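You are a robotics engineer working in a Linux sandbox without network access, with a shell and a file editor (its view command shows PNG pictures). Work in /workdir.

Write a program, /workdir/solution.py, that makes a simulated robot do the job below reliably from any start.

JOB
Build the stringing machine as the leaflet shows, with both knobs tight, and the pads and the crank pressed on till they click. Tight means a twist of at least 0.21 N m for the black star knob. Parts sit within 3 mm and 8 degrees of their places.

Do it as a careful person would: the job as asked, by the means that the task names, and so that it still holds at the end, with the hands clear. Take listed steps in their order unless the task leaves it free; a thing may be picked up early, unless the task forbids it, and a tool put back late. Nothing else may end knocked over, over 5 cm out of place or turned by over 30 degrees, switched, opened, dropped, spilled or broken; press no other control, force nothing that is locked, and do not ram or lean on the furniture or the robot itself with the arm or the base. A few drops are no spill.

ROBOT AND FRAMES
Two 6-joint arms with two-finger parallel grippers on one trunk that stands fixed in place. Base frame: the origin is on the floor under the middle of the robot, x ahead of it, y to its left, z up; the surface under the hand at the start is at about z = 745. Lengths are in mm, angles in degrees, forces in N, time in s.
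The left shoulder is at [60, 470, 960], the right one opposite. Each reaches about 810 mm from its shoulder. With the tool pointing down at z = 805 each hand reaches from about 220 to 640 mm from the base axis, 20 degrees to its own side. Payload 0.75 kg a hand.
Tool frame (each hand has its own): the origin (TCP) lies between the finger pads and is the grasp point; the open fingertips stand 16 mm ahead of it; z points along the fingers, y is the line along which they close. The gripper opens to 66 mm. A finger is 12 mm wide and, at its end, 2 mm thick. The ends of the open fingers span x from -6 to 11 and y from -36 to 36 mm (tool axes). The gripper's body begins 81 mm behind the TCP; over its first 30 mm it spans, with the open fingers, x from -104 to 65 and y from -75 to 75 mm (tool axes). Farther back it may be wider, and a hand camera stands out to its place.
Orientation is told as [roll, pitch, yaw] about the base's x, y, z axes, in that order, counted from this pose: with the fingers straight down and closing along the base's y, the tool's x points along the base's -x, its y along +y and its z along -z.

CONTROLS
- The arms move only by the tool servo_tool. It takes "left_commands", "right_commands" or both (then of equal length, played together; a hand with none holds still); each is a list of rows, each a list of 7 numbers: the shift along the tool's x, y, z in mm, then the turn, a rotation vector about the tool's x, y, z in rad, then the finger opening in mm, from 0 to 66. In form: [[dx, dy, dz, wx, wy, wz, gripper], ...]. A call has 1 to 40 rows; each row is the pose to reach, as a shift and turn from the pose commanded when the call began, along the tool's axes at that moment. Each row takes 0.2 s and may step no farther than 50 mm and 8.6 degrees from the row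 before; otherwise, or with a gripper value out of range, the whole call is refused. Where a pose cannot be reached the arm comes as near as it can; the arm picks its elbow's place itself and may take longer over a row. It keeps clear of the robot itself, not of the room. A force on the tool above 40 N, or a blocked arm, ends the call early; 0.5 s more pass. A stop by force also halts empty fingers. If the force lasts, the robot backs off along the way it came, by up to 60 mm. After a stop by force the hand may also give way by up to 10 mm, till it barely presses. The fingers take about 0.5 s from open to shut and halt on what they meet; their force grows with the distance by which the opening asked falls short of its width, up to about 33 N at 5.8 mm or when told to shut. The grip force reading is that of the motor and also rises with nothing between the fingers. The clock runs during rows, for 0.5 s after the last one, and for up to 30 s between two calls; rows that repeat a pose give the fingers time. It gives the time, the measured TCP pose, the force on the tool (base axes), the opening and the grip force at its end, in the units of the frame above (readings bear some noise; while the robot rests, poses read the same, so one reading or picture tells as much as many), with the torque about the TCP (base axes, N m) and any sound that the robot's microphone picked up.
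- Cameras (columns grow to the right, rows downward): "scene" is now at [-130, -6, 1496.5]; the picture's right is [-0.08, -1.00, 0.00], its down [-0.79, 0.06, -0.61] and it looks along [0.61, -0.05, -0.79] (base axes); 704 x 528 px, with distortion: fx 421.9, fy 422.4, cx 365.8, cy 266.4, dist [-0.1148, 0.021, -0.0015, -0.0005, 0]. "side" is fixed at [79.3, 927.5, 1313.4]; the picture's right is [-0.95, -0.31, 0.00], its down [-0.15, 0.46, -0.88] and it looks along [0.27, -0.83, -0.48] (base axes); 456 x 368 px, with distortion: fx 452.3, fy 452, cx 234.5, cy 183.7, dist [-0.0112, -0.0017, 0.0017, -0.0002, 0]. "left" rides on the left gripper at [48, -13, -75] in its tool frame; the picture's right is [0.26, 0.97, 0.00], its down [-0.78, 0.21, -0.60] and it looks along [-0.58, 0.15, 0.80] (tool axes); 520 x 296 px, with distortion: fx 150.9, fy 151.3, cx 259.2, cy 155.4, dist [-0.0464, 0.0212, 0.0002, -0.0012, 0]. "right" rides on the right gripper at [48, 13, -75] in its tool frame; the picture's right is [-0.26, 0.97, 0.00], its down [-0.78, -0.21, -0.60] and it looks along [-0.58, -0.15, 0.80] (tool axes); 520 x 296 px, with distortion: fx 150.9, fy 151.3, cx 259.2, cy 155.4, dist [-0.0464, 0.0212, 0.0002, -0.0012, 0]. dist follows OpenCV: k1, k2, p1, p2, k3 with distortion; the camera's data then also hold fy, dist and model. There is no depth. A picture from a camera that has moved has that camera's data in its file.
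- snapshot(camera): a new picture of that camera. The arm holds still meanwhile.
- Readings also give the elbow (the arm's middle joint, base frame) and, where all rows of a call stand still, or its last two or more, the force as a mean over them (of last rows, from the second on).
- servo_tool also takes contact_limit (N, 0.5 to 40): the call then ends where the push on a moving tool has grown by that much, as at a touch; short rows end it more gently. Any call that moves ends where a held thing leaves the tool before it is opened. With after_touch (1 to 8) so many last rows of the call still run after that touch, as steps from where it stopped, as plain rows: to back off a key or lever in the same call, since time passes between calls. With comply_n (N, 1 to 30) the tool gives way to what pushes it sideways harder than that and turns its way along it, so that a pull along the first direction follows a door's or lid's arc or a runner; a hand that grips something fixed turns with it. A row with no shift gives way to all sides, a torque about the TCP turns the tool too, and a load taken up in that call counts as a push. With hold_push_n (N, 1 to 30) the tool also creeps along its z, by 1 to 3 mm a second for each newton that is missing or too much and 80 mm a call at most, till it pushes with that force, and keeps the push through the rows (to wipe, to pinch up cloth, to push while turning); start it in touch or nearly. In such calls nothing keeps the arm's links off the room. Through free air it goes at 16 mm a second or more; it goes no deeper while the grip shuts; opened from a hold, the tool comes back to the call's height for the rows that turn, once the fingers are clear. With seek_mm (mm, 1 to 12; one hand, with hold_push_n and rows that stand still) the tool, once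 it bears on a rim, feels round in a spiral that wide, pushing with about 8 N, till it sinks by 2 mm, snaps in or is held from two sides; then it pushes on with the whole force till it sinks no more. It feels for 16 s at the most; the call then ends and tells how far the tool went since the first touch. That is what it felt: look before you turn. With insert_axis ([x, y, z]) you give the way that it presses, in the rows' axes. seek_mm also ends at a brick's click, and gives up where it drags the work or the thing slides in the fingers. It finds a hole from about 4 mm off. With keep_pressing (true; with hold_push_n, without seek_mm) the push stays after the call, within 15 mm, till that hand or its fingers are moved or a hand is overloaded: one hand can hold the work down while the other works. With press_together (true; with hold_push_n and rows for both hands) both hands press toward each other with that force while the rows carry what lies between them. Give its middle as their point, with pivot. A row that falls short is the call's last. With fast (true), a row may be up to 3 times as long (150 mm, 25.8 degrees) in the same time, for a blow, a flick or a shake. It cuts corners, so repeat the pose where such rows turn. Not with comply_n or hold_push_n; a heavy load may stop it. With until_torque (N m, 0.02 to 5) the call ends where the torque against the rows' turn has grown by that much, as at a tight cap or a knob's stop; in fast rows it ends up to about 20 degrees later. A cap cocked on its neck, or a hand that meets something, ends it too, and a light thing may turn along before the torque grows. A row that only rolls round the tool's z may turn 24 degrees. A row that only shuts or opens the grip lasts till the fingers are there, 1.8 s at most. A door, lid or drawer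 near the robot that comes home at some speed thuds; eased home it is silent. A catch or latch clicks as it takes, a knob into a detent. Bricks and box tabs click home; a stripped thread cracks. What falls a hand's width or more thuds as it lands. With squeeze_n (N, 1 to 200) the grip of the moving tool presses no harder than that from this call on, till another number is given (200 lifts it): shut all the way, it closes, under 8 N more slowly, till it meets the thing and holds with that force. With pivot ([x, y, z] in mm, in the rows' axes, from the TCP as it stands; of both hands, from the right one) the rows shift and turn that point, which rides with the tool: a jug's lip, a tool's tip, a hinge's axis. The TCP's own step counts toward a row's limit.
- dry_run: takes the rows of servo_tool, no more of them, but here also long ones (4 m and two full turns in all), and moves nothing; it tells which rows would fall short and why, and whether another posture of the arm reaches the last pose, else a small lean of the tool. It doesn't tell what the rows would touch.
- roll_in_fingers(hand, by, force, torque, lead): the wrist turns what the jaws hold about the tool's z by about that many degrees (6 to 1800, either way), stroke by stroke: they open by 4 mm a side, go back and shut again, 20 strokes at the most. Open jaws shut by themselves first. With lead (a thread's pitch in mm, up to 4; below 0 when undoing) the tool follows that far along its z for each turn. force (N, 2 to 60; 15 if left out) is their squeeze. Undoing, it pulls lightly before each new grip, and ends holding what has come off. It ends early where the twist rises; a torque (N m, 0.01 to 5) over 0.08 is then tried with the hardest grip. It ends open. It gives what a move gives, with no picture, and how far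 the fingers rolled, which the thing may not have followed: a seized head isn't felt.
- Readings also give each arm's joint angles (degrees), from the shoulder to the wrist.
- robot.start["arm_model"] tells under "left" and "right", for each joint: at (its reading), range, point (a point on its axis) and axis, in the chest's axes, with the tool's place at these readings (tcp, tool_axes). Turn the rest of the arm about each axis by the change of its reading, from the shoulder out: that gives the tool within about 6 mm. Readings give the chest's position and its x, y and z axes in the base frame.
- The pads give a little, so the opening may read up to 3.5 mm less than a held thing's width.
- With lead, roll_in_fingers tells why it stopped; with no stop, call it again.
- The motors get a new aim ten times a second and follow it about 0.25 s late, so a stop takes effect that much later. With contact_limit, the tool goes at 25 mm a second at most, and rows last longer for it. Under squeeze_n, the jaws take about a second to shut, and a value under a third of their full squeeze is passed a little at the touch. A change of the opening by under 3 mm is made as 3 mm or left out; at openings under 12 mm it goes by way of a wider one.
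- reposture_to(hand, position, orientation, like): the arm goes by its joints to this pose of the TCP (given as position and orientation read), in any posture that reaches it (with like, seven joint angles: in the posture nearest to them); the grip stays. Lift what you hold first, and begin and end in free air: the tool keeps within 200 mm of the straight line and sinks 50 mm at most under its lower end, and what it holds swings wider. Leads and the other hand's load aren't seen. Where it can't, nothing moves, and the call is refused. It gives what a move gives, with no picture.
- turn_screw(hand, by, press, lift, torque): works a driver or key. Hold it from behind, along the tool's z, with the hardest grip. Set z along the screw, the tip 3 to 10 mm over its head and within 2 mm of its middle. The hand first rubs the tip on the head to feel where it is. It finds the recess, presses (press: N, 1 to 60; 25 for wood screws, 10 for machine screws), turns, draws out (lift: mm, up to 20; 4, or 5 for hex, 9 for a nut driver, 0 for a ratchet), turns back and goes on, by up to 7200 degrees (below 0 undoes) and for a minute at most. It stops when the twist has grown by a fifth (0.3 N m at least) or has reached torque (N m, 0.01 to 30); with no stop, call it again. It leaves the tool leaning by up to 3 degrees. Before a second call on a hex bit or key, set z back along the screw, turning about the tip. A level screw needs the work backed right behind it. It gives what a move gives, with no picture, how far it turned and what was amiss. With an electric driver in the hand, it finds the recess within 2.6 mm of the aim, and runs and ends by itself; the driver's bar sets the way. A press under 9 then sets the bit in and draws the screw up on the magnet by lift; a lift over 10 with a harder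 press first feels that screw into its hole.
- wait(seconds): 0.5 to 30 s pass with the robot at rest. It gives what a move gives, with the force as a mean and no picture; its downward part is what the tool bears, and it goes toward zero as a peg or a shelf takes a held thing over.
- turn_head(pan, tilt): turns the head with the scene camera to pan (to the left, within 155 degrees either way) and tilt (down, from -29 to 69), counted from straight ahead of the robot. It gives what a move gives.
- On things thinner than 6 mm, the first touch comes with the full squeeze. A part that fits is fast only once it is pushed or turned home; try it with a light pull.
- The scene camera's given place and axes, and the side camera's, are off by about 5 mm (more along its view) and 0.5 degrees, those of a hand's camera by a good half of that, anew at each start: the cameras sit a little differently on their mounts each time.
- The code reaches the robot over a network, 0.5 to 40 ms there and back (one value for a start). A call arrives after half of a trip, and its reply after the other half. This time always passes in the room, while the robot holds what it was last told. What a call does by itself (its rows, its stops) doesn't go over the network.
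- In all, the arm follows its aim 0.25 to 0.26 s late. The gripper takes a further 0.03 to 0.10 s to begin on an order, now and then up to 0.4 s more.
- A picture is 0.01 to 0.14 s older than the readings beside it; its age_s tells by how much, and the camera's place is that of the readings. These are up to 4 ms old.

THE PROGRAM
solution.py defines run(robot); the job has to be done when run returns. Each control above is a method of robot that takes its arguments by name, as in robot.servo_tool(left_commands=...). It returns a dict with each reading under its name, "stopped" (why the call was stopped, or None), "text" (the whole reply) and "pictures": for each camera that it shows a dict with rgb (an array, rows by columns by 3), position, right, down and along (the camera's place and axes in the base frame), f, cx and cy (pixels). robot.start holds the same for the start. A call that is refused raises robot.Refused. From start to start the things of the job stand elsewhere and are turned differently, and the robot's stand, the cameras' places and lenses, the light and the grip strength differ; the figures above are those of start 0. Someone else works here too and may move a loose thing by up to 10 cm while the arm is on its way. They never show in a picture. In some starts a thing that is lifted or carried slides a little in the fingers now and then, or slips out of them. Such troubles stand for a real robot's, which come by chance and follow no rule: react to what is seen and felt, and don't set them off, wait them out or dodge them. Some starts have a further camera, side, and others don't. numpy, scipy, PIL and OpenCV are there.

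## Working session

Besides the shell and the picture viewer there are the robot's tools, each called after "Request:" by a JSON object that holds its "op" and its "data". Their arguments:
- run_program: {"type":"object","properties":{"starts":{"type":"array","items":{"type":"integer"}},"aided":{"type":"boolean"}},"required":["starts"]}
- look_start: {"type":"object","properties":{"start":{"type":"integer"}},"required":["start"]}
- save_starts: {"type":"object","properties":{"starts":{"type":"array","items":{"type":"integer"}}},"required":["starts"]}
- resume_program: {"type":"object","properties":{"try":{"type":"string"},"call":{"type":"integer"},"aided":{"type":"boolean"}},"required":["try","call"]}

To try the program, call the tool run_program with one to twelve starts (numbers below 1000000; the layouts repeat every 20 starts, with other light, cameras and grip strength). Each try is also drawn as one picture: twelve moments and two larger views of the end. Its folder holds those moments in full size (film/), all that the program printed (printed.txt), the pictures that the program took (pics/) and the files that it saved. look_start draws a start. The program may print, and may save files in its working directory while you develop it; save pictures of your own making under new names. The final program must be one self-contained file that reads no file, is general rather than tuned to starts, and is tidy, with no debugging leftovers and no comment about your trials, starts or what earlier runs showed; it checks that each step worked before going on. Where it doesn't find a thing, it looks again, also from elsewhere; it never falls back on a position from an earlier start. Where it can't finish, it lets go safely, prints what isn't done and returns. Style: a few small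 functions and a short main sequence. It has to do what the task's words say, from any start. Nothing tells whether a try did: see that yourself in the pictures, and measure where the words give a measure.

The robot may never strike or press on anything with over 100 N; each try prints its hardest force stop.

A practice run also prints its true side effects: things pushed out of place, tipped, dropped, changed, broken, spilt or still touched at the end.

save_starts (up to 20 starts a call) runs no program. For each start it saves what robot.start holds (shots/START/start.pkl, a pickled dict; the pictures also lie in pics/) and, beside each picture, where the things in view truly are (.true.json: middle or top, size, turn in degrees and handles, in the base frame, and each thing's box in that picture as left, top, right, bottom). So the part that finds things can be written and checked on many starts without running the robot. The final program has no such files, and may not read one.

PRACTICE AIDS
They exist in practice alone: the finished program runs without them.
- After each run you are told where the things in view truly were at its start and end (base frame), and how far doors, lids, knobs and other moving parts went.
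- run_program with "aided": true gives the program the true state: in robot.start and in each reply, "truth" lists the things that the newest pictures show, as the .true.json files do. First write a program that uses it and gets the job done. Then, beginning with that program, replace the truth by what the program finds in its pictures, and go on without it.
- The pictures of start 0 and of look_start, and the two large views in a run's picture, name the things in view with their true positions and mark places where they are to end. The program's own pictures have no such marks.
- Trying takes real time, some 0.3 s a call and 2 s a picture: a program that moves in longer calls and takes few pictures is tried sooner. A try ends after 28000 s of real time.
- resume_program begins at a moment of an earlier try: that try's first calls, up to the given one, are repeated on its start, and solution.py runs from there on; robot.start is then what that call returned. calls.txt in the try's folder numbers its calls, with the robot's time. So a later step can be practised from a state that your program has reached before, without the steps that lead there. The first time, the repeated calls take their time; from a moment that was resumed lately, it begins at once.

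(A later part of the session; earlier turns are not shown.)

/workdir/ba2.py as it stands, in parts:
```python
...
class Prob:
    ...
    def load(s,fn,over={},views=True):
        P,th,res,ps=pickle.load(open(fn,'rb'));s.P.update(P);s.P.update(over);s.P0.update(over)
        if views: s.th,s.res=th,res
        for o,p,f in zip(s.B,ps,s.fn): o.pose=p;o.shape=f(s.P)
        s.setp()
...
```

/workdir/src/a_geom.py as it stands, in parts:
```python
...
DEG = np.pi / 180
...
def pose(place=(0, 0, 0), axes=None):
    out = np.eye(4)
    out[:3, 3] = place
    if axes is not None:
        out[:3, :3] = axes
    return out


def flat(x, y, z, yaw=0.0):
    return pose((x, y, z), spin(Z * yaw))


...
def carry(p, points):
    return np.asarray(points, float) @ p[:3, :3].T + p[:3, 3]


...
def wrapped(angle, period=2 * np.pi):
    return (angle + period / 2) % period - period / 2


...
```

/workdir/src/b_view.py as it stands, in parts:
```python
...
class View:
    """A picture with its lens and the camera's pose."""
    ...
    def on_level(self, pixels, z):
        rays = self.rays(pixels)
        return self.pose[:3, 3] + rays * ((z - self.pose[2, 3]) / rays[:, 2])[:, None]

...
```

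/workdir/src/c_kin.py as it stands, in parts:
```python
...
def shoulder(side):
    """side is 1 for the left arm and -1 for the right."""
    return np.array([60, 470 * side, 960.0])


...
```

```bash
cd /workdir; cat $(ls -d runs/* | tail -1)/printed.txt | sed 's/  */ /g' | head -62
```

```text
every row is in reach
{'stopped': None, 'text': 'right hand would fall short: row 1 (row 1: the arm is stretched; short by 269.0 mm and 0.0 degrees; no clear posture reaches the last pose from here)', 'right hand would fall short': 'row 1 (row 1: the arm is stretched; short by 269.0 mm and 0.0 degrees; no clear posture reaches the last pose from here)', 'pictures': {}}
1.3 [515.7, -254.6, 891.0] [-0.6, 1.5, -0.7] [-12.9, -4.9, 0.1] []
wait 2.8 q-q0 [-0.26 0.52 0.89 0.08 0.12 0.41] q-qc [-0.26 0.52 0.89 0.08 0.12 0.41] p [-3.9 -4.1 -9. ] [-13.0, -5.5, -0.5] 
wait 6.3 q-q0 [-0.23 0.52 0.85 0.12 0.01 0.33] q-qc [-0.23 0.52 0.85 0.12 0.01 0.33] p [-3.6 -3.5 -8.9] [-6.7, -3.0, 0.5] 
wait 16.8 q-q0 [-0.2 0.59 0.8 0.12 0. 0.26] q-qc [-0.2 0.59 0.8 0.12 0. 0.26] p [-3.5 -3.2 -9.2] [-4.4, -2.1, 1.6] 
ramp0.3 17.8 q-q0 [-0.07 0.61 0.77 0.12 0.01 0.29] q-qc [-0.37 0.91 0.47 -0.18 -0.29 -0.01] p [-3.9 -2.1 -9.3] [5.2, 0.8, 1.4] 
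ramp0.6 18.7 q-q0 [0.34 0.58 0.88 0.62 0.69 0.27] q-qc [-0.26 1.18 0.28 0.02 0.09 -0.33] p [-8.8 1.4 -9.5] [4.2, 1.4, 0.2] 
ramp0.9 19.6 q-q0 [0.6 0.61 1.48 0.68 0.59 0.71] q-qc [-0.3 1.51 0.58 -0.22 -0.31 -0.19] p [-12.3 2.5 -12.7] [7.8, 1.9, -2.1] 
ramp1.2 20.5 q-q0 [0.9 0.63 1.53 0.98 0.84 0.93] q-qc [-0.3 1.83 0.33 -0.22 -0.36 -0.27] p [-14.9 5.2 -13. ] [14.5, 6.8, -1.8] 
ramp1.5 21.5 q-q0 [1.11 0.4 1.74 1.41 1.43 1.14] q-qc [-0.39 1.9 0.24 -0.09 -0.07 -0.36] p [-18.9 6.9 -11.9] [12.7, 5.1, -1.5] 
ramp2.0 22.4 q-q0 [ 1.17 -0.22 2.07 1.51 1.56 2.09] q-qc [-0.83 1.78 0.07 -0.49 -0.44 0.09] p [-20.5 7.1 -8.1] [7.9, 0.6, -3.6] 
ramp2.5 23.3 q-q0 [ 2.4 -0.62 2.51 2.1 2.47 2.78] q-qc [-0.1 1.88 0.01 -0.4 -0.03 0.28] p [-30.7 16. -6.5] [12.1, 6.4, -1.4] 
ramp3.0 24.2 q-q0 [ 2.66 -1.11 3.12 2.87 2.85 2.88] q-qc [-0.34 1.89 0.12 -0.13 -0.15 -0.12] p [-36.3 18.5 -5. ] [12.5, 6.1, -2.2] 
ramp2.5 25.2 q-q0 [ 2.64 -1.05 3.05 2.41 2.54 2.55] q-qc [ 0.14 1.45 0.55 -0.09 0.04 0.05] p [-34.3 17.6 -5.3] [-5.2, -2.8, -2.7] 
ramp2.0 26.1 q-q0 [ 2.31 -1.08 3.06 2.17 1.78 2.17] q-qc [ 0.31 0.92 1.06 0.17 -0.22 0.17] p [-30.2 15.6 -5.3] [-6.9, -1.7, -1.3] 
ramp1.5 27.0 q-q0 [ 1.79 -0.89 2.34 1.66 1.43 1.68] q-qc [ 0.29 0.61 0.84 0.16 -0.07 0.18] p [-23.3 12.2 -3.6] [-5.7, -1.7, 0.9] 
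ramp1.0 27.9 q-q0 [ 1.26 -0.68 2.17 1.31 0.79 1.14] q-qc [ 0.26 0.32 1.17 0.31 -0.21 0.14] p [-18.1 8.4 -4.7] [-8.8, -4.5, 0.8] 
ramp0.5 28.9 q-q0 [ 1. -0.18 1.75 0.47 0.44 1.07] q-qc [ 0.5 0.32 1.25 -0.03 -0.06 0.57] p [-13.4 5. -7.1] [-11.9, -5.6, -0.6] 
ramp0.0 29.8 q-q0 [0.35 0.37 1.21 0.12 0.03 0.41] q-qc [0.35 0.37 1.21 0.12 0.03 0.41] p [-7.3 0.4 -9.3] [-12.5, -4.6, -0.9] 
ramp-0.5 30.7 q-q0 [-0.26 1. 0.62 -0.26 -0.51 -0.2 ] q-qc [ 0.24 0.5 1.12 0.24 -0.01 0.3 ] p [ -0.8 -3.9 -12. ] [-13.6, -4.4, 0.0] 
ramp-1.0 31.6 q-q0 [-0.62 1.72 -0.29 -1.08 -1.06 -0.53] q-qc [ 0.38 0.72 0.71 -0.08 -0.06 0.47] p [ 6.7 -7. -13.9] [-4.4, -1.3, 1.4] 
ramp-1.5 32.5 q-q0 [-1.24 2.16 -0.81 -1.29 -1.67 -1.19] q-qc [ 0.26 0.66 0.69 0.21 -0.17 0.31] p [ 13. -11. -15.2] [-3.8, -1.7, 1.2] 
ramp-2.0 33.5 q-q0 [-1.65 2.69 -1.18 -1.8 -1.74 -1.65] q-qc [0.35 0.69 0.82 0.2 0.26 0.35] p [ 16.4 -15.4 -18.1] [-13.7, -5.0, 0.0] 
ramp0.0 34.4 q-q0 [-0.29 2.25 -0.47 -0.01 0.32 -0.5 ] q-qc [-0.29 2.25 -0.47 -0.01 0.32 -0.5 ] p [ -0.3 -3. -17.6] [15.6, 6.4, -2.6] 
dither1,8,1.5 38.5 q-q0 [ 0.3 1.26 0.59 0.02 -0.19 0.19] q-qc [ 0.3 1.26 0.59 0.02 -0.19 0.19] p [ -4.5 0.9 -14.1] [-1.0, -1.1, -1.4] 
dither1,8,1.5 42.5 q-q0 [ 0.16 1.43 0.74 0.02 -0.29 0.15] q-qc [ 0.16 1.43 0.74 0.02 -0.29 0.15] p [ -4.5 -0.5 -16.4] [7.7, 3.7, -0.2] 
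dither2,8,1.5 48.1 q-q0 [ 0.01 1.38 0.21 -0.03 -0.03 0.01] q-qc [ 0.01 1.38 0.21 -0.03 -0.03 0.01] p [ -2.3 -1.1 -13.3] [6.5, 4.0, 0.3] 
dither2,8,1.5 53.8 q-q0 [-0.03 1.25 0.54 -0.13 -0.18 -0.11] q-qc [-0.03 1.25 0.54 -0.13 -0.18 -0.11] p [ -2.8 -2.1 -13.8] [5.2, 1.8, -1.8] 
dither1,16,1.5 59.4 q-q0 [ 0.06 1.28 0.49 -0.13 0.06 -0.02] q-qc [ 0.06 1.28 0.49 -0.13 0.06 -0.02] p [ -3.7 -1.7 -13.8] [0.3, -0.7, -0.8] 
dither1,16,1.5 65.1 q-q0 [ 0.01 1.45 0.39 -0.12 -0.01 0.13] q-qc [ 0.01 1.45 0.39 -0.12 -0.01 0.13] p [ -3.1 -1.8 -14.8] [6.0, 2.9, -0.4] 
dither2,12,1.3 72.3 q-q0 [ 0.1 1.29 0.57 -0.08 0.06 0.1 ] q-qc [ 0.1 1.29 0.57 -0.08 0.06 0.1 ] p [ -4.3 -1.4 -14.3] [-4.9, -1.7, -1.8] 
dither2,12,1.3 79.6 q-q0 [ 0.03 1.13 0.63 -0.12 -0.16 0.05] q-qc [ 0.03 1.13 0.63 -0.12 -0.16 0.05] p [ -3.4 -1.8 -13.2] [2.4, 2.1, 0.5] 
dither1,20,2.0 86.0 q-q0 [ 0.1 1.69 0.32 -0.17 -0.04 0.23] q-qc [ 0.1 1.69 0.32 -0.17 -0.04 0.23] p [ -3.2 -1.2 -16.6] [9.4, 3.6, -0.9] 
dither1,20,2.0 92.5 q-q0 [ 0.01 1.17 0.5 0.07 -0.15 -0.01] q-qc [ 0.01 1.17 0.5 0.07 -0.15 -0.01] p [ -3.1 -1.1 -12.9] [1.8, 1.2, -0.3] 
94.4 [327.9, -398.8, 874.5] [-0.3, 1.2, 0.2] [7.4, 4.1, -1.5] []
wait 95.9 q-q0 [0.32 1.14 0.02 0.02 0.08 0.1 ] q-qc [0.32 1.14 0.02 0.02 0.08 0.1 ] p [-2.4 1. -5.6] [7.7, 3.9, -2.3] 
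wait 99.4 q-q0 [0.24 1.05 0.15 0.02 0.04 0.13] q-qc [0.24 1.05 0.15 0.02 0.04 0.13] p [-2.9 0.5 -5.7] [5.5, 2.9, -2.7] 
wait 109.9 q-q0 [ 0.1 0.98 0.23 0.14 -0. -0.08] q-qc [ 0.1 0.98 0.23 0.14 -0. -0.08] p [-3.1 0.1 -5.7] [3.6, 2.0, -1.5] 
ramp0.3 110.9 q-q0 [ 0.13 0.6 0.54 0.11 -0.02 -0.03] q-qc [-0.17 0.9 0.24 -0.19 -0.32 -0.33] p [-4.5 -0.2 -5.1] [7.8, 1.5, -1.9] 
ramp0.6 111.8 q-q0 [0.22 0.57 0.61 0.37 0.3 0.39] q-qc [-0.38 1.17 0.01 -0.23 -0.3 -0.21] p [-6.3 0.5 -5.2] [8.7, 0.9, -2.9] 
ramp0.9 112.7 q-q0 [0.49 0.19 1.07 0.75 0.55 0.43] q-qc [-0.41 1.09 0.17 -0.15 -0.35 -0.47] p [-10.2 1.9 -5.2] [8.8, 1.3, -2.2] 
ramp1.2 113.6 q-q0 [ 0.74 -0.05 1.34 1.16 0.84 0.94] q-qc [-0.46 1.15 0.14 -0.04 -0.36 -0.26] p [-13.2 3.5 -5.1] [9.2, 0.8, -2.5] 
ramp1.5 114.5 q-q0 [ 1.06 -0.22 1.58 1.56 1.09 1.12] q-qc [-0.44 1.28 0.08 0.06 -0.41 -0.38] p [-16.1 5.4 -5.2] [8.4, 0.1, -1.9] 
ramp2.0 115.5 q-q0 [ 1.68 -0.94 2.05 1.88 1.78 1.56] q-qc [-0.32 1.06 0.05 -0.12 -0.22 -0.44] p [-21.5 7.8 -3.6] [7.9, 0.5, -2.7] 
ramp2.5 116.4 q-q0 [ 2.03 -1.6 2.72 2.51 2.23 2.24] q-qc [-0.47 0.9 0.22 0.01 -0.27 -0.26] p [-27.4 9.6 -3.1] [5.9, 1.2, -3.1] 
ramp3.0 117.3 q-q0 [ 2.75 -1.92 3.21 2.83 2.39 2.77] q-qc [-0.25 1.08 0.21 -0.17 -0.61 -0.23] p [-31.9 12.5 -3.5] [7.9, 0.8, -1.4] 
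ramp2.5 118.2 q-q0 [ 2.76 -1.97 3.26 2.47 2.49 2.8 ] q-qc [ 0.26 0.53 0.76 -0.03 -0.01 0.3 ] p [-32.2 11.4 -3.5] [-5.4, 0.3, -2.4] 
ramp2.0 119.2 q-q0 [ 2.25 -1.68 2.8 2.14 2.02 2.07] q-qc [0.25 0.32 0.8 0.14 0.02 0.07] p [-27.1 9.6 -3.1] [-5.8, -0.6, 0.3] 
ramp1.5 120.1 q-q0 [ 1.8 -1.16 2.22 1.42 1.63 1.95] q-qc [ 0.3 0.34 0.72 -0.08 0.13 0.45] p [-21.6 7. -3.3] [-8.1, 0.3, 0.0] 
ramp1.0 121.0 q-q0 [ 1.5 -0.78 1.84 1. 1.32 1.4 ] q-qc [0.5 0.22 0.84 0. 0.32 0.4 ] p [-17.9 5.4 -3.6] [-8.0, -0.4, 0.0] 
ramp0.5 122.0 q-q0 [ 0.72 -0.28 1.24 0.53 0.58 0.59] q-qc [0.22 0.22 0.74 0.03 0.08 0.09] p [-10.9 2.2 -3.7] [-3.6, 1.0, 1.0] 
ramp0.0 122.9 q-q0 [0.23 0.2 0.84 0.15 0.17 0.33] q-qc [0.23 0.2 0.84 0.15 0.17 0.33] p [-6.7 -0.2 -4.4] [-7.7, -0.2, 0.9] 
ramp-0.5 123.8 q-q0 [-0.35 0.69 0.31 -0.4 -0.2 -0.5 ] q-qc [ 0.15 0.19 0.81 0.1 0.3 -0. ] p [-1.6 -3.3 -4.6] [-6.6, -0.2, 0.2] 
ramp-1.0 124.7 q-q0 [-0.62 1.03 0.07 -0.93 -1.13 -0.53] q-qc [ 0.38 0.03 1.07 0.07 -0.13 0.47] p [ 3.3 -4.9 -5.3] [-6.7, 0.7, 0.5] 
ramp-1.5 125.6 q-q0 [-1.21 1.84 -0.64 -1.27 -1.49 -1.41] q-qc [0.29 0.34 0.86 0.23 0.01 0.09] p [ 8.9 -7.5 -6.4] [-7.6, -0.4, 1.2] 
ramp-2.0 126.6 q-q0 [-1.91 2.34 -1.14 -1.78 -1.93 -1.97] q-qc [0.09 0.34 0.86 0.22 0.07 0.03] p [ 14. -11.3 -6.8] [-6.7, 0.2, 0.1] 
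ramp0.0 127.5 q-q0 [-0.58 1.33 0.23 -0.32 -0.47 -0.58] q-qc [-0.58 1.33 0.23 -0.32 -0.47 -0.58] p [-0.9 -4. -7.4] [8.7, 1.3, -3.2] 
dither1,8,1.5 131.7 q-q0 [ 0.09 0.64 0.59 -0.02 -0.09 -0.2 ] q-qc [ 0.09 0.64 0.59 -0.02 -0.09 -0.2 ] p [-4.5 -0.8 -5.5] [0.6, 0.9, -1.4] 
dither1,8,1.5 135.8 q-q0 [ 0.01 0.81 0.21 0.04 -0.1 -0.21] q-qc [ 0.01 0.81 0.21 0.04 -0.1 -0.21] p [-2.2 -0.4 -4.8] [-0.1, -0.5, -1.4] 
dither2,8,1.5 141.4 q-q0 [-0.05 0.64 0.17 0.13 -0.01 -0.03] q-qc [-0.05 0.64 0.17 0.13 -0.01 -0.03] p [-2. -0.4 -3.8] [4.0, 1.9, 0.5] 
dither2,8,1.5 147.2 q-q0 [-0.18 0.39 0.42 0. 0.02 -0.38] q-qc [-0.18 0.39 0.42 0. 0.02 -0.38] p [-3.1 -1.7 -3.6] [-2.3, 0.4, -0.3] 
```

```bash
cd /workdir
cat > t1.py <<'E'
from ba import *
import json
P=pickle.load(open('s2.pkl','rb'))[0]
for i in range(20):
    s=pickle.load(open(f'shots/{i}/start.pkl','rb'));v=View(s['pictures']['scene']);c=v.smooth
    m=((c[...,2]>c[...,0]*1.25+4)&(c[...,2]>c[...,1]*1.1)).astype(np.uint8)
    n,lab,st,ce=cv2.connectedComponentsWithStats(m);k=1+st[1:,4].argmax()
    pts=v.on_level(np.argwhere(lab==k)[:,::-1],772)[:,:2]
    (x,y),(a,b),ang=cv2.minAreaRect(pts.astype(np.float32))
    if a<b: a,b,ang=b,a,ang+90
    ang=wrapped(ang*DEG+np.pi/2,np.pi)-np.pi/2
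    T=flat(x,y,745,ang)@pose((-55,0,0))
    d=lambda p,s:np.linalg.norm((carry(T,p)-shoulder(s))[:2]).round()
    print(i,T[:2,3].round(),round(ang/DEG),round(a),round(b),'pivot',d([0,0,0],1),d([0,0,0],-1),'bush',d([60,0,0],1),d([60,0,0],-1),'Lpost',d([-150,0,0],1),'Lpad',d([-108,70,0],1),'Rpost',d([150,0,0],-1),d([108,70,0],-1),'spindle',d([237,0,0],-1))
E
python3 t1.py
```

```text
0 [432.  61.] -88 440 141 pivot 553.0 648.0 bush 600.0 601.0 Lpost 450.0 Lpad 531.0 Rpost 535.0 615.0 spindle 480.0
1 [496.  36.] -90 442 137 pivot 615.0 668.0 bush 659.0 624.0 Lpost 520.0 Lpad 601.0 Rpost 563.0 644.0 spindle 513.0
2 [497.  25.] -89 445 135 pivot 624.0 661.0 bush 668.0 617.0 Lpost 526.0 Lpad 608.0 Rpost 558.0 639.0 spindle 509.0
3 [501. 135.] -89 449 143 pivot 554.0 749.0 bush 593.0 702.0 Lpost 476.0 Lpad 557.0 Rpost 636.0 716.0 spindle 579.0
4 [ 586. -126.] -91 333 130 pivot 795.0 628.0 bush 840.0 597.0 Lpost 691.0 Lpad 772.0 Rpost 558.0 639.0 spindle 533.0
5 [439. -77.] -89 440 132 pivot 666.0 546.0 bush 716.0 505.0 Lpost 548.0 Lpad 626.0 Rpost 451.0 533.0 spindle 412.0
6 [483.  25.] -89 434 131 pivot 614.0 651.0 bush 659.0 608.0 Lpost 513.0 Lpad 594.0 Rpost 548.0 629.0 spindle 499.0
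7 [481.  69.] -90 437 137 pivot 582.0 684.0 bush 624.0 638.0 Lpost 491.0 Lpad 573.0 Rpost 573.0 653.0 spindle 517.0
8 [439.  74.] -90 444 134 pivot 548.0 663.0 bush 593.0 615.0 Lpost 451.0 Lpad 533.0 Rpost 547.0 626.0 spindle 488.0
9 [484.  82.] -90 440 130 pivot 575.0 695.0 bush 617.0 649.0 Lpost 486.0 Lpad 567.0 Rpost 584.0 664.0 spindle 528.0
10 [432. -23.] -90 443 138 pivot 617.0 582.0 bush 666.0 537.0 Lpost 505.0 Lpad 585.0 Rpost 477.0 558.0 spindle 429.0
11 [532.  79.] -89 437 137 pivot 613.0 724.0 bush 653.0 680.0 Lpost 528.0 Lpad 610.0 Rpost 619.0 700.0 spindle 568.0
12 [471. -33.] -90 438 136 pivot 649.0 600.0 bush 697.0 558.0 Lpost 542.0 Lpad 622.0 Rpost 502.0 583.0 spindle 458.0
13 [444. -32.] -90 435 126 pivot 632.0 582.0 bush 680.0 539.0 Lpost 521.0 Lpad 601.0 Rpost 480.0 561.0 spindle 433.0
14 [483. -73.] -90 436 128 pivot 688.0 581.0 bush 736.0 542.0 Lpost 577.0 Lpad 657.0 Rpost 491.0 572.0 spindle 453.0
15 [479. 123.] -89 442 135 pivot 544.0 726.0 bush 585.0 678.0 Lpost 461.0 Lpad 543.0 Rpost 610.0 690.0 spindle 551.0
16 [424. -22.] -90 436 134 pivot 613.0 577.0 bush 662.0 532.0 Lpost 500.0 Lpad 580.0 Rpost 470.0 551.0 spindle 420.0
17 [482.  22.] -90 437 155 pivot 615.0 648.0 bush 660.0 604.0 Lpost 515.0 Lpad 597.0 Rpost 544.0 625.0 spindle 495.0
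18 [476.  29.] -90 434 139 pivot 606.0 649.0 bush 651.0 605.0 Lpost 507.0 Lpad 589.0 Rpost 543.0 624.0 spindle 492.0
19 [435. -33.] -90 442 136 pivot 628.0 576.0 bush 677.0 532.0 Lpost 515.0 Lpad 595.0 Rpost 473.0 554.0 spindle 426.0
```

```bash
cd /workdir; ls; wc -l src/*.py; cat src/a_geom.py
```

```text
ba.py
ba2.py
dev.py
geo.py
init.pkl
lib.py
mk.sh
pics
runs
s1.pkl
s2.pkl
shots
shp0.py
solution.py
src
start0
t1.py
v
vw.py
x1.py
  158 src/a_geom.py
  124 src/b_view.py
   51 src/c_kin.py
  333 total
import itertools

import cv2
import numpy as np
from scipy.spatial import ConvexHull
from scipy.spatial.transform import Rotation

X, Y, Z = np.eye(3)
DEG = np.pi / 180

# ---------------------------------------------------------------- poses (4 x 4 matrices, mm)


def unit(v):
    return v / np.maximum(np.linalg.norm(v, axis=-1, keepdims=True), 1e-12)


def spin(vector):
    return cv2.Rodrigues(np.asarray(vector, float))[0]


def spin_of(matrix):
    return Rotation.from_matrix(matrix[:3, :3]).as_rotvec()


def pose(place=(0, 0, 0), axes=None):
    out = np.eye(4)
    out[:3, 3] = place
    if axes is not None:
        out[:3, :3] = axes
    return out


def flat(x, y, z, yaw=0.0):
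    return pose((x, y, z), spin(Z * yaw))


def inverse(p):
    return pose(-p[:3, :3].T @ p[:3, 3], p[:3, :3].T)


def carry(p, points):
    return np.asarray(points, float) @ p[:3, :3].T + p[:3, 3]


def nudged(p, step):
    """The pose shifted by step[:3] and turned about its own origin by step[3:], in outer axes."""
    return pose(p[:3, 3] + step[:3], spin(step[3:]) @ p[:3, :3])


def shifted(p, shift):
    return pose(p[:3, 3] + shift, p[:3, :3])


def gap_between(p, origin):
    """The step that nudges origin onto p."""
    return np.r_[p[:3, 3] - origin[:3, 3], spin_of(p[:3, :3] @ origin[:3, :3].T)]


def yaw_of(p):
    return np.arctan2(p[1, 0], p[0, 0])


def wrapped(angle, period=2 * np.pi):
    return (angle + period / 2) % period - period / 2


# ---------------------------------------------------------------- shapes made of convex solids


def circle(radius, at=(0, 0), sides=32):
    angles = (np.arange(sides) + 0.5) * 2 * np.pi / sides
    return radius * (1 + 3.3 / sides ** 2) * np.c_[np.cos(angles), np.sin(angles)] + at


def oblong(x0, x1, y0, y1):
    return np.array([[x0, y0], [x1, y0], [x1, y1], [x0, y1]], float)


def square(side, at=(0, 0)):
    return oblong(-side / 2, side / 2, -side / 2, side / 2) + at


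def level(outline, z):
    return np.c_[outline, np.full(len(outline), float(z))]


def prism(outline, z0, z1):
    return np.r_[level(outline, z0), level(outline, z1)]


def rod(radius, z0, z1, at=(0, 0), chamfer=0.0):
    sides = 32 if radius > 9.5 else 16
    body = prism(circle(radius, at, sides), z0, z1 - chamfer)
    return np.r_[body, level(circle(radius - chamfer, at, sides), z1)] if chamfer else body


class Shape:
    """Convex solids (point sets) and rims (outline, height, facing) that show as edges."""

    def __init__(self, solids, rims=(), spacing=2.5):
        self.solids, lines = [], []
        for points in solids:
            hull = ConvexHull(points)
            planes = hull.equations[np.unique(hull.equations.round(5) + 0.0, axis=0, return_index=True)[1]]
            middle = (points.min(0) + points.max(0)) / 2
            self.solids.append((planes, middle, np.linalg.norm(points - middle, axis=1).max()))
            for i, (corners, others) in enumerate(zip(hull.simplices, hull.neighbors)):
                for k, j in enumerate(others):
                    n0, n1 = hull.equations[i, :3], hull.equations[j, :3]
                    if i < j and n0 @ n1 < 0.9999:
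                        a, b = points[np.delete(corners, k)]
                        lines.append((a, b, n0, n1))
        for outline, z, facing in rims:
            ring = level(outline, z)
            lines += [(a, b, Z * facing, Z * 0) for a, b in zip(ring, np.roll(ring, -1, 0))]
        samples = []
        for a, b, n0, n1 in lines:
            length = np.linalg.norm(b - a)
            count = int(np.ceil(length / spacing - 0.01)) or 1
            samples += [np.r_[a + (b - a) * (k + 0.5) / count, (b - a) / length, n0, n1, length / count]
                        for k in range(count)]
        samples = np.array(samples)
        self.points, self.tangents, self.n0, self.n1 = np.split(samples[:, :12], 4, axis=1)
        self.lengths = samples[:, 12]
        self.sharp = (self.n0 * self.n1).sum(1) < 0.8
        self.hulls = list(solids)
        self.corners = np.vstack(solids)
        self.middle = (self.corners.min(0) + self.corners.max(0)) / 2
        self.radius = np.linalg.norm(self.corners - self.middle, axis=1).max()

    def facing(self, eye):
        """Indices of the edge samples that face the eye or lie on the outline."""
        sight = unit(eye - self.points)
        f0, f1 = (sight * self.n0).sum(1), (sight * self.n1).sum(1)
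        return np.flatnonzero((self.sharp & (np.maximum(f0, f1) > 0.03)) | (f0 * f1 < 0))

    def hides(self, eye, points, margin=-0.25):
        """Which points lie behind the shape, grown by margin, as seen from the eye."""
        rays = points - eye
        span = (rays * rays).sum(1)
        hidden = np.zeros(len(points), bool)

        def passing(rows, middle, radius):
            along = np.clip(rays[rows] @ (middle - eye) / span[rows], 0, 1)
            miss = eye + rays[rows] * along[:, None] - middle
            return rows[(miss * miss).sum(1) < (radius + 2 * abs(margin)) ** 2]

        close = passing(np.arange(len(points)), self.middle, self.radius)
        for planes, middle, radius in self.solids if len(close) else ():
            rows = passing(close, middle, radius)
            if len(rows):
                slope = rays[rows] @ planes[:, :3].T
                cut = (margin - planes[:, :3] @ eye - planes[:, 3]) / np.where(slope == 0, 1e-9, slope)
                enter = np.where(slope < 0, cut, 0).max(1)
                leave = np.where(slope >= 0, cut, 1).min(1)
                hidden[rows] |= np.maximum(enter, 0) < np.minimum(leave, 1)
        return hidden
```

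```bash
cd /workdir; cat src/b_view.py src/c_kin.py; cat mk.sh lib.py dev.py vw.py
```

```text
# ---------------------------------------------------------------- pictures and edge fitting


class Body:
    """A shape at a pose. sure (6 x 6) weighs a step away from the pose in guess; None fixes the pose."""

    def __init__(self, shape, at, sure=None, margin=-0.25):
        self.shape, self.pose, self.guess, self.sure, self.margin = shape, at, at, sure, margin


def sureness(shift, turn):
    """The weights for spreads in mm and in degrees, each one value or three."""
    return np.diag(1 / np.r_[np.ones(3) * shift, np.ones(3) * turn * DEG] ** 2)


class View:
    """A picture with its lens and the camera's pose."""

    def __init__(self, picture):
        self.rgb = picture["rgb"]
        self.smooth = cv2.GaussianBlur(self.rgb.astype(np.float32), (0, 0), 0.7)
        self.focal = np.array([picture["f"], picture.get("fy", picture["f"])])
        self.centre = np.array([picture["cx"], picture["cy"]])
        self.dist = np.array(picture.get("dist", np.zeros(5)), float)
        axes = np.array([picture["right"], picture["down"], picture["along"]], float).T
        self.told = pose(picture["position"], Rotation.from_matrix(axes).as_matrix())
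        self.pose = self.guess = self.told
        self.sure = None

    def pixels(self, points):
        local = carry(inverse(self.pose), points)
        depth = np.maximum(local[:, 2], 1e-3)
        x, y = local[:, 0] / depth, local[:, 1] / depth
        k1, k2, p1, p2, k3 = self.dist
        r2 = x * x + y * y
        gain = 1 + r2 * (k1 + r2 * (k2 + r2 * k3))
        bent = np.c_[x * gain + 2 * p1 * x * y + p2 * (r2 + 2 * x * x),
                     y * gain + 2 * p2 * x * y + p1 * (r2 + 2 * y * y)]
        return np.clip(bent * self.focal + self.centre, -1e4, 1e4)

    def rays(self, pixels):
        lens = np.array([[self.focal[0], 0, self.centre[0]], [0, self.focal[1], self.centre[1]], [0, 0, 1]])
        straight = cv2.undistortPointsIter(np.asarray(pixels, float).reshape(-1, 1, 2), lens, self.dist,
                                           None, None, (3, 30, 1e-8)).reshape(-1, 2)
        return np.c_[straight, np.ones(len(straight))] @ self.pose[:3, :3].T

    def on_level(self, pixels, z):
        rays = self.rays(pixels)
        return self.pose[:3, 3] + rays * ((z - self.pose[2, 3]) / rays[:, 2])[:, None]

    def inside(self, pixels, border=3):
        size = np.array(self.rgb.shape[1::-1])
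        return ((pixels > border) & (pixels < size - 1 - border)).all(1)

    def colours(self, pixels):
        where = pixels.reshape(len(pixels), -1, 2).astype(np.float32)
        found = cv2.remap(self.smooth, where, None, cv2.INTER_LINEAR, borderMode=cv2.BORDER_REPLICATE)
        return found.reshape(*pixels.shape[:-1], 3)

    def unhidden(self, points, bodies):
        seen = np.ones(len(points), bool)
        for body in bodies:
            back = inverse(body.pose)
            seen &= ~body.shape.hides(carry(back, self.pose[:3, 3]), carry(back, points), body.margin)
        return seen


class Edges:
    """The edge samples of some bodies that a view shows, and the picture's edges near them."""

    def __init__(self, view, bodies, blockers):
        self.view, self.bodies = view, bodies
        picks = [body.shape.facing(carry(inverse(body.pose), view.pose[:3, 3])) for body in bodies]
        self.owner = np.concatenate([np.full(len(p), i) for i, p in enumerate(picks)])
        self.index = np.concatenate(picks)
        self.local = np.vstack([b.shape.points[p] for b, p in zip(bodies, picks)])
        steps = np.vstack([b.shape.tangents[p] * b.shape.lengths[p, None] @ b.pose[:3, :3].T
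                           for b, p in zip(bodies, picks)])
        points = self.points()
        self.at = view.pixels(points)
        along = (view.pixels(points + 0.1 * steps) - self.at) * 10
        self.normal = unit(along[:, ::-1] * [1, -1])
        self.weight = np.minimum(np.linalg.norm(along, axis=1) / 3, 1)
        self.keep(view.inside(self.at))
        self.keep(view.unhidden(self.points(), list(bodies) + list(blockers)))

    def keep(self, rows):
        for name in ("owner", "index", "local", "at", "normal", "weight"):
            setattr(self, name, getattr(self, name)[rows])

    def points(self):
        poses = np.array([body.pose for body in self.bodies])[self.owner]
        return np.einsum("nij,nj->ni", poses[:, :3, :3], self.local) + poses[:, :3, 3]

    def search(self, reach):
        """Notes each step in colour along the samples' normals, within reach pixels."""
        offsets = np.arange(-np.ceil(reach) - 1.5, np.ceil(reach) + 1.6, 0.5)
        line = self.at[:, None] + self.normal[:, None] * offsets[:, None]
        beside = (self.normal[:, ::-1] * [1, -1])[:, None]
        colours = sum(self.view.colours(line + beside * k) for k in (-1, 0, 1)) / 3
        slope = np.linalg.norm(colours[:, 2:] - colours[:, :-2], axis=2)
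        slope /= np.sqrt(colours[:, 1:-1].mean(2) / 150 + 0.25)
        low, mid, high = slope[:, :-2], slope[:, 1:-1], slope[:, 2:]
        self.found = offsets[2:-2] + 0.25 * (low - high) / np.minimum(low - 2 * mid + high, -1e-6)
        self.strength = np.where((mid > low) & (mid >= high), np.clip((mid - 3) / 12, 0, 1), 0)
        self.strength *= np.sqrt(mid / (slope.max(1, keepdims=True) + 1e-6))
        self.found = np.where(self.strength > 0, self.found, 0)

    def misfit(self, points, tolerance):
        """Each sample's distance from its likeliest edge in pixels, and the trust in that edge."""
        moved = ((self.view.pixels(points) - self.at) * self.normal).sum(1)
        apart = self.found - moved[:, None]
        trust = self.strength / (1 + (apart / tolerance) ** 2) ** 2
        rows, best = np.arange(len(points)), trust.argmax(1)
        return apart[rows, best], trust[rows, best]

    def slopes(self, points):
        """How each sample's pixel moves along its normal for a shift of its point."""
        axes = self.view.pose[:3, :3]
        local = (points - self.view.pose[:3, 3]) @ axes
        scaled = self.normal * self.view.focal / local[:, 2:]
        return np.c_[scaled, -(scaled * local[:, :2]).sum(1) / local[:, 2]] @ axes.T


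# ---------------------------------------------------------------- the arms' kinematics

HAND_LENGTH = 199.7
LINKS = np.array([[0, 0, 0], [60, 0, 300], [0, 0, 0], [0, 0, 300], [0, 0, 0], [0, 0, HAND_LENGTH]])
JOINT_RANGE = np.array([[-175, -104, 2, -175, -105, -175], [175, 70, 178, 175, 126, 175]]) * DEG
POINTING_DOWN = np.diag([-1.0, 1, -1])


def shoulder(side):
    """side is 1 for the left arm and -1 for the right."""
    return np.array([60, 470 * side, 960.0])


def chain(side, joints):
    """The tool's pose, and each joint's axis and a point on it."""
    axes, points, turn, place = [], [], np.eye(3), shoulder(side)
    for axis, angle, link in zip((-side * Z, Y, Y, -side * Z, Y, -side * Z), joints, LINKS):
        axes.append(turn @ axis)
        points.append(place)
        turn = turn @ spin(axis * angle)
        place = place + turn @ link
    return pose(place, turn), np.array(axes), np.array(points)


def joints_for(side, tool):
    """The elbow-up joint angles for a tool pose; out of reach, those of the stretched arm."""
    wrist = tool[:3, 3] - HAND_LENGTH * tool[:3, 2] - shoulder(side)
    azimuth, reach = np.arctan2(wrist[1], wrist[0]), np.hypot(wrist[0], wrist[1])
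    upper, crook = np.hypot(60, 300), np.arctan2(60, 300)
    bend = np.arccos(np.clip((wrist @ wrist - upper ** 2 - 300 ** 2) / (600 * upper), -1, 1))
    lift = np.arctan2(reach, wrist[2]) - np.arctan2(300 * np.sin(bend), upper + 300 * np.cos(bend))
    rest = (spin(Z * azimuth) @ spin(Y * (lift + bend))).T @ tool[:3, :3]
    return np.array([-side * azimuth, lift - crook, bend + crook, -side * np.arctan2(rest[1, 2], rest[0, 2]),
                     np.arccos(np.clip(rest[2, 2], -1, 1)), -side * np.arctan2(rest[2, 1], -rest[2, 0])])


def joint_steps(side, joints, point):
    """The step (6 x 6) that a point riding with the hand makes for each joint's turn."""
    _, axes, points = chain(side, joints)
    return np.c_[np.cross(axes, point - points), axes].T


def pose_as_read(position, orientation):
    return pose(position, Rotation.from_euler("xyz", orientation, degrees=True).as_matrix() @ POINTING_DOWN)


def camera_mount(side):
    axes = np.array([[side * 0.256, 0.9667, 0], [-0.7755, side * 0.2053, -0.597], [-0.5772, side * 0.1528, 0.8022]])
    return pose((48, -13 * side, -75), Rotation.from_matrix(axes.T).as_matrix())
#!/bin/bash
# mk.sh extra.py : solution.py = src/*.py + extra
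cat src/*.py > solution.py; [ -n "$1" ] && cat "$1" >> solution.py; python3 -c "import ast;ast.parse(open('solution.py').read())"
import glob,os
for _f in sorted(glob.glob('/workdir/src/*.py')): exec(compile(open(_f).read(),_f,'exec'))
import pickle,time
np.set_printoptions(precision=2,suppress=True,linewidth=170)
import numpy as np, cv2, time, os, pickle, sys
from scipy.spatial.transform import Rotation as Rot
np.set_printoptions(precision=1,suppress=True,linewidth=160)
R0=np.diag([-1.,1,-1])
def rot(o): return Rot.from_euler('xyz',o,degrees=True).as_matrix()@R0
LOG=[]
class Arm:
    def __init__(s,robot,h):
        s.r=robot;s.h=h;s.p=np.array(robot.start[h+'_position']);s.R=rot(robot.start[h+'_orientation']);s.g=66;s.last=robot.start
    def go(s,p,o,g=None,hold=2,step=30,**k):
        R=rot(o) if np.size(o)==3 else o; p=np.array(p,float)
        if g is not None:s.g=g
        d=s.R.T@(p-s.p); w=Rot.from_matrix(s.R.T@R).as_rotvec()
        n=int(max(1,np.ceil(np.linalg.norm(d)/step),np.ceil(np.linalg.norm(w)/0.13)))
        rows=[list(d*(i+1)/n)+list(w*(i+1)/n)+[s.g] for i in range(n)]
        rows+=[rows[-1]]*hold
        r=s.r.servo_tool(**{s.h+'_commands':rows},**k)
        s.p=p;s.R=R;s.last=r
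        e=np.array(r[s.h+'_position'])-p
        ew=np.degrees(Rot.from_matrix(rot(r[s.h+'_orientation'])@R.T).as_rotvec())
        print(s.h,'t',r['t'],'go',p,'err',e,ew,'F',r[s.h+'_contact_force'],'gap',r[s.h+'_finger_gap'],r['stopped'] or '', [l for l in r['text'].split('\n') if not l.startswith(('t:','left','right','chest','head'))] or '')
        return r
    def snap(s,tag=''):
        r=s.r.snapshot(camera=s.h)
        LOG.append(dict(tag=tag,hand=s.h,pic=r['pictures'][s.h],read={k:v for k,v in s.last.items() if k not in('pictures',)},cmd=(s.p,s.R)))
def dump(): pickle.dump(LOG,open('log.pkl','wb'))
import cv2,pickle,numpy as np
def tile(im,box,z,tag='',gam=0.75):
    x0,y0,x1,y1=box
    im=im[y0:y1,x0:x1,::-1].astype(float)
    im=(255*(im/255)**gam).astype(np.uint8)
    im=cv2.resize(im,None,fx=z,fy=z,interpolation=cv2.INTER_CUBIC);cv2.putText(im,tag,(5,16),0,.5,(0,255,0),1);return im
def grid(ims,n,fn):
    ims=list(ims)
    while len(ims)%n: ims.append(np.zeros_like(ims[0]))
    cv2.imwrite(fn,np.vstack([np.hstack(ims[i:i+n]) for i in range(0,len(ims),n)]))
```

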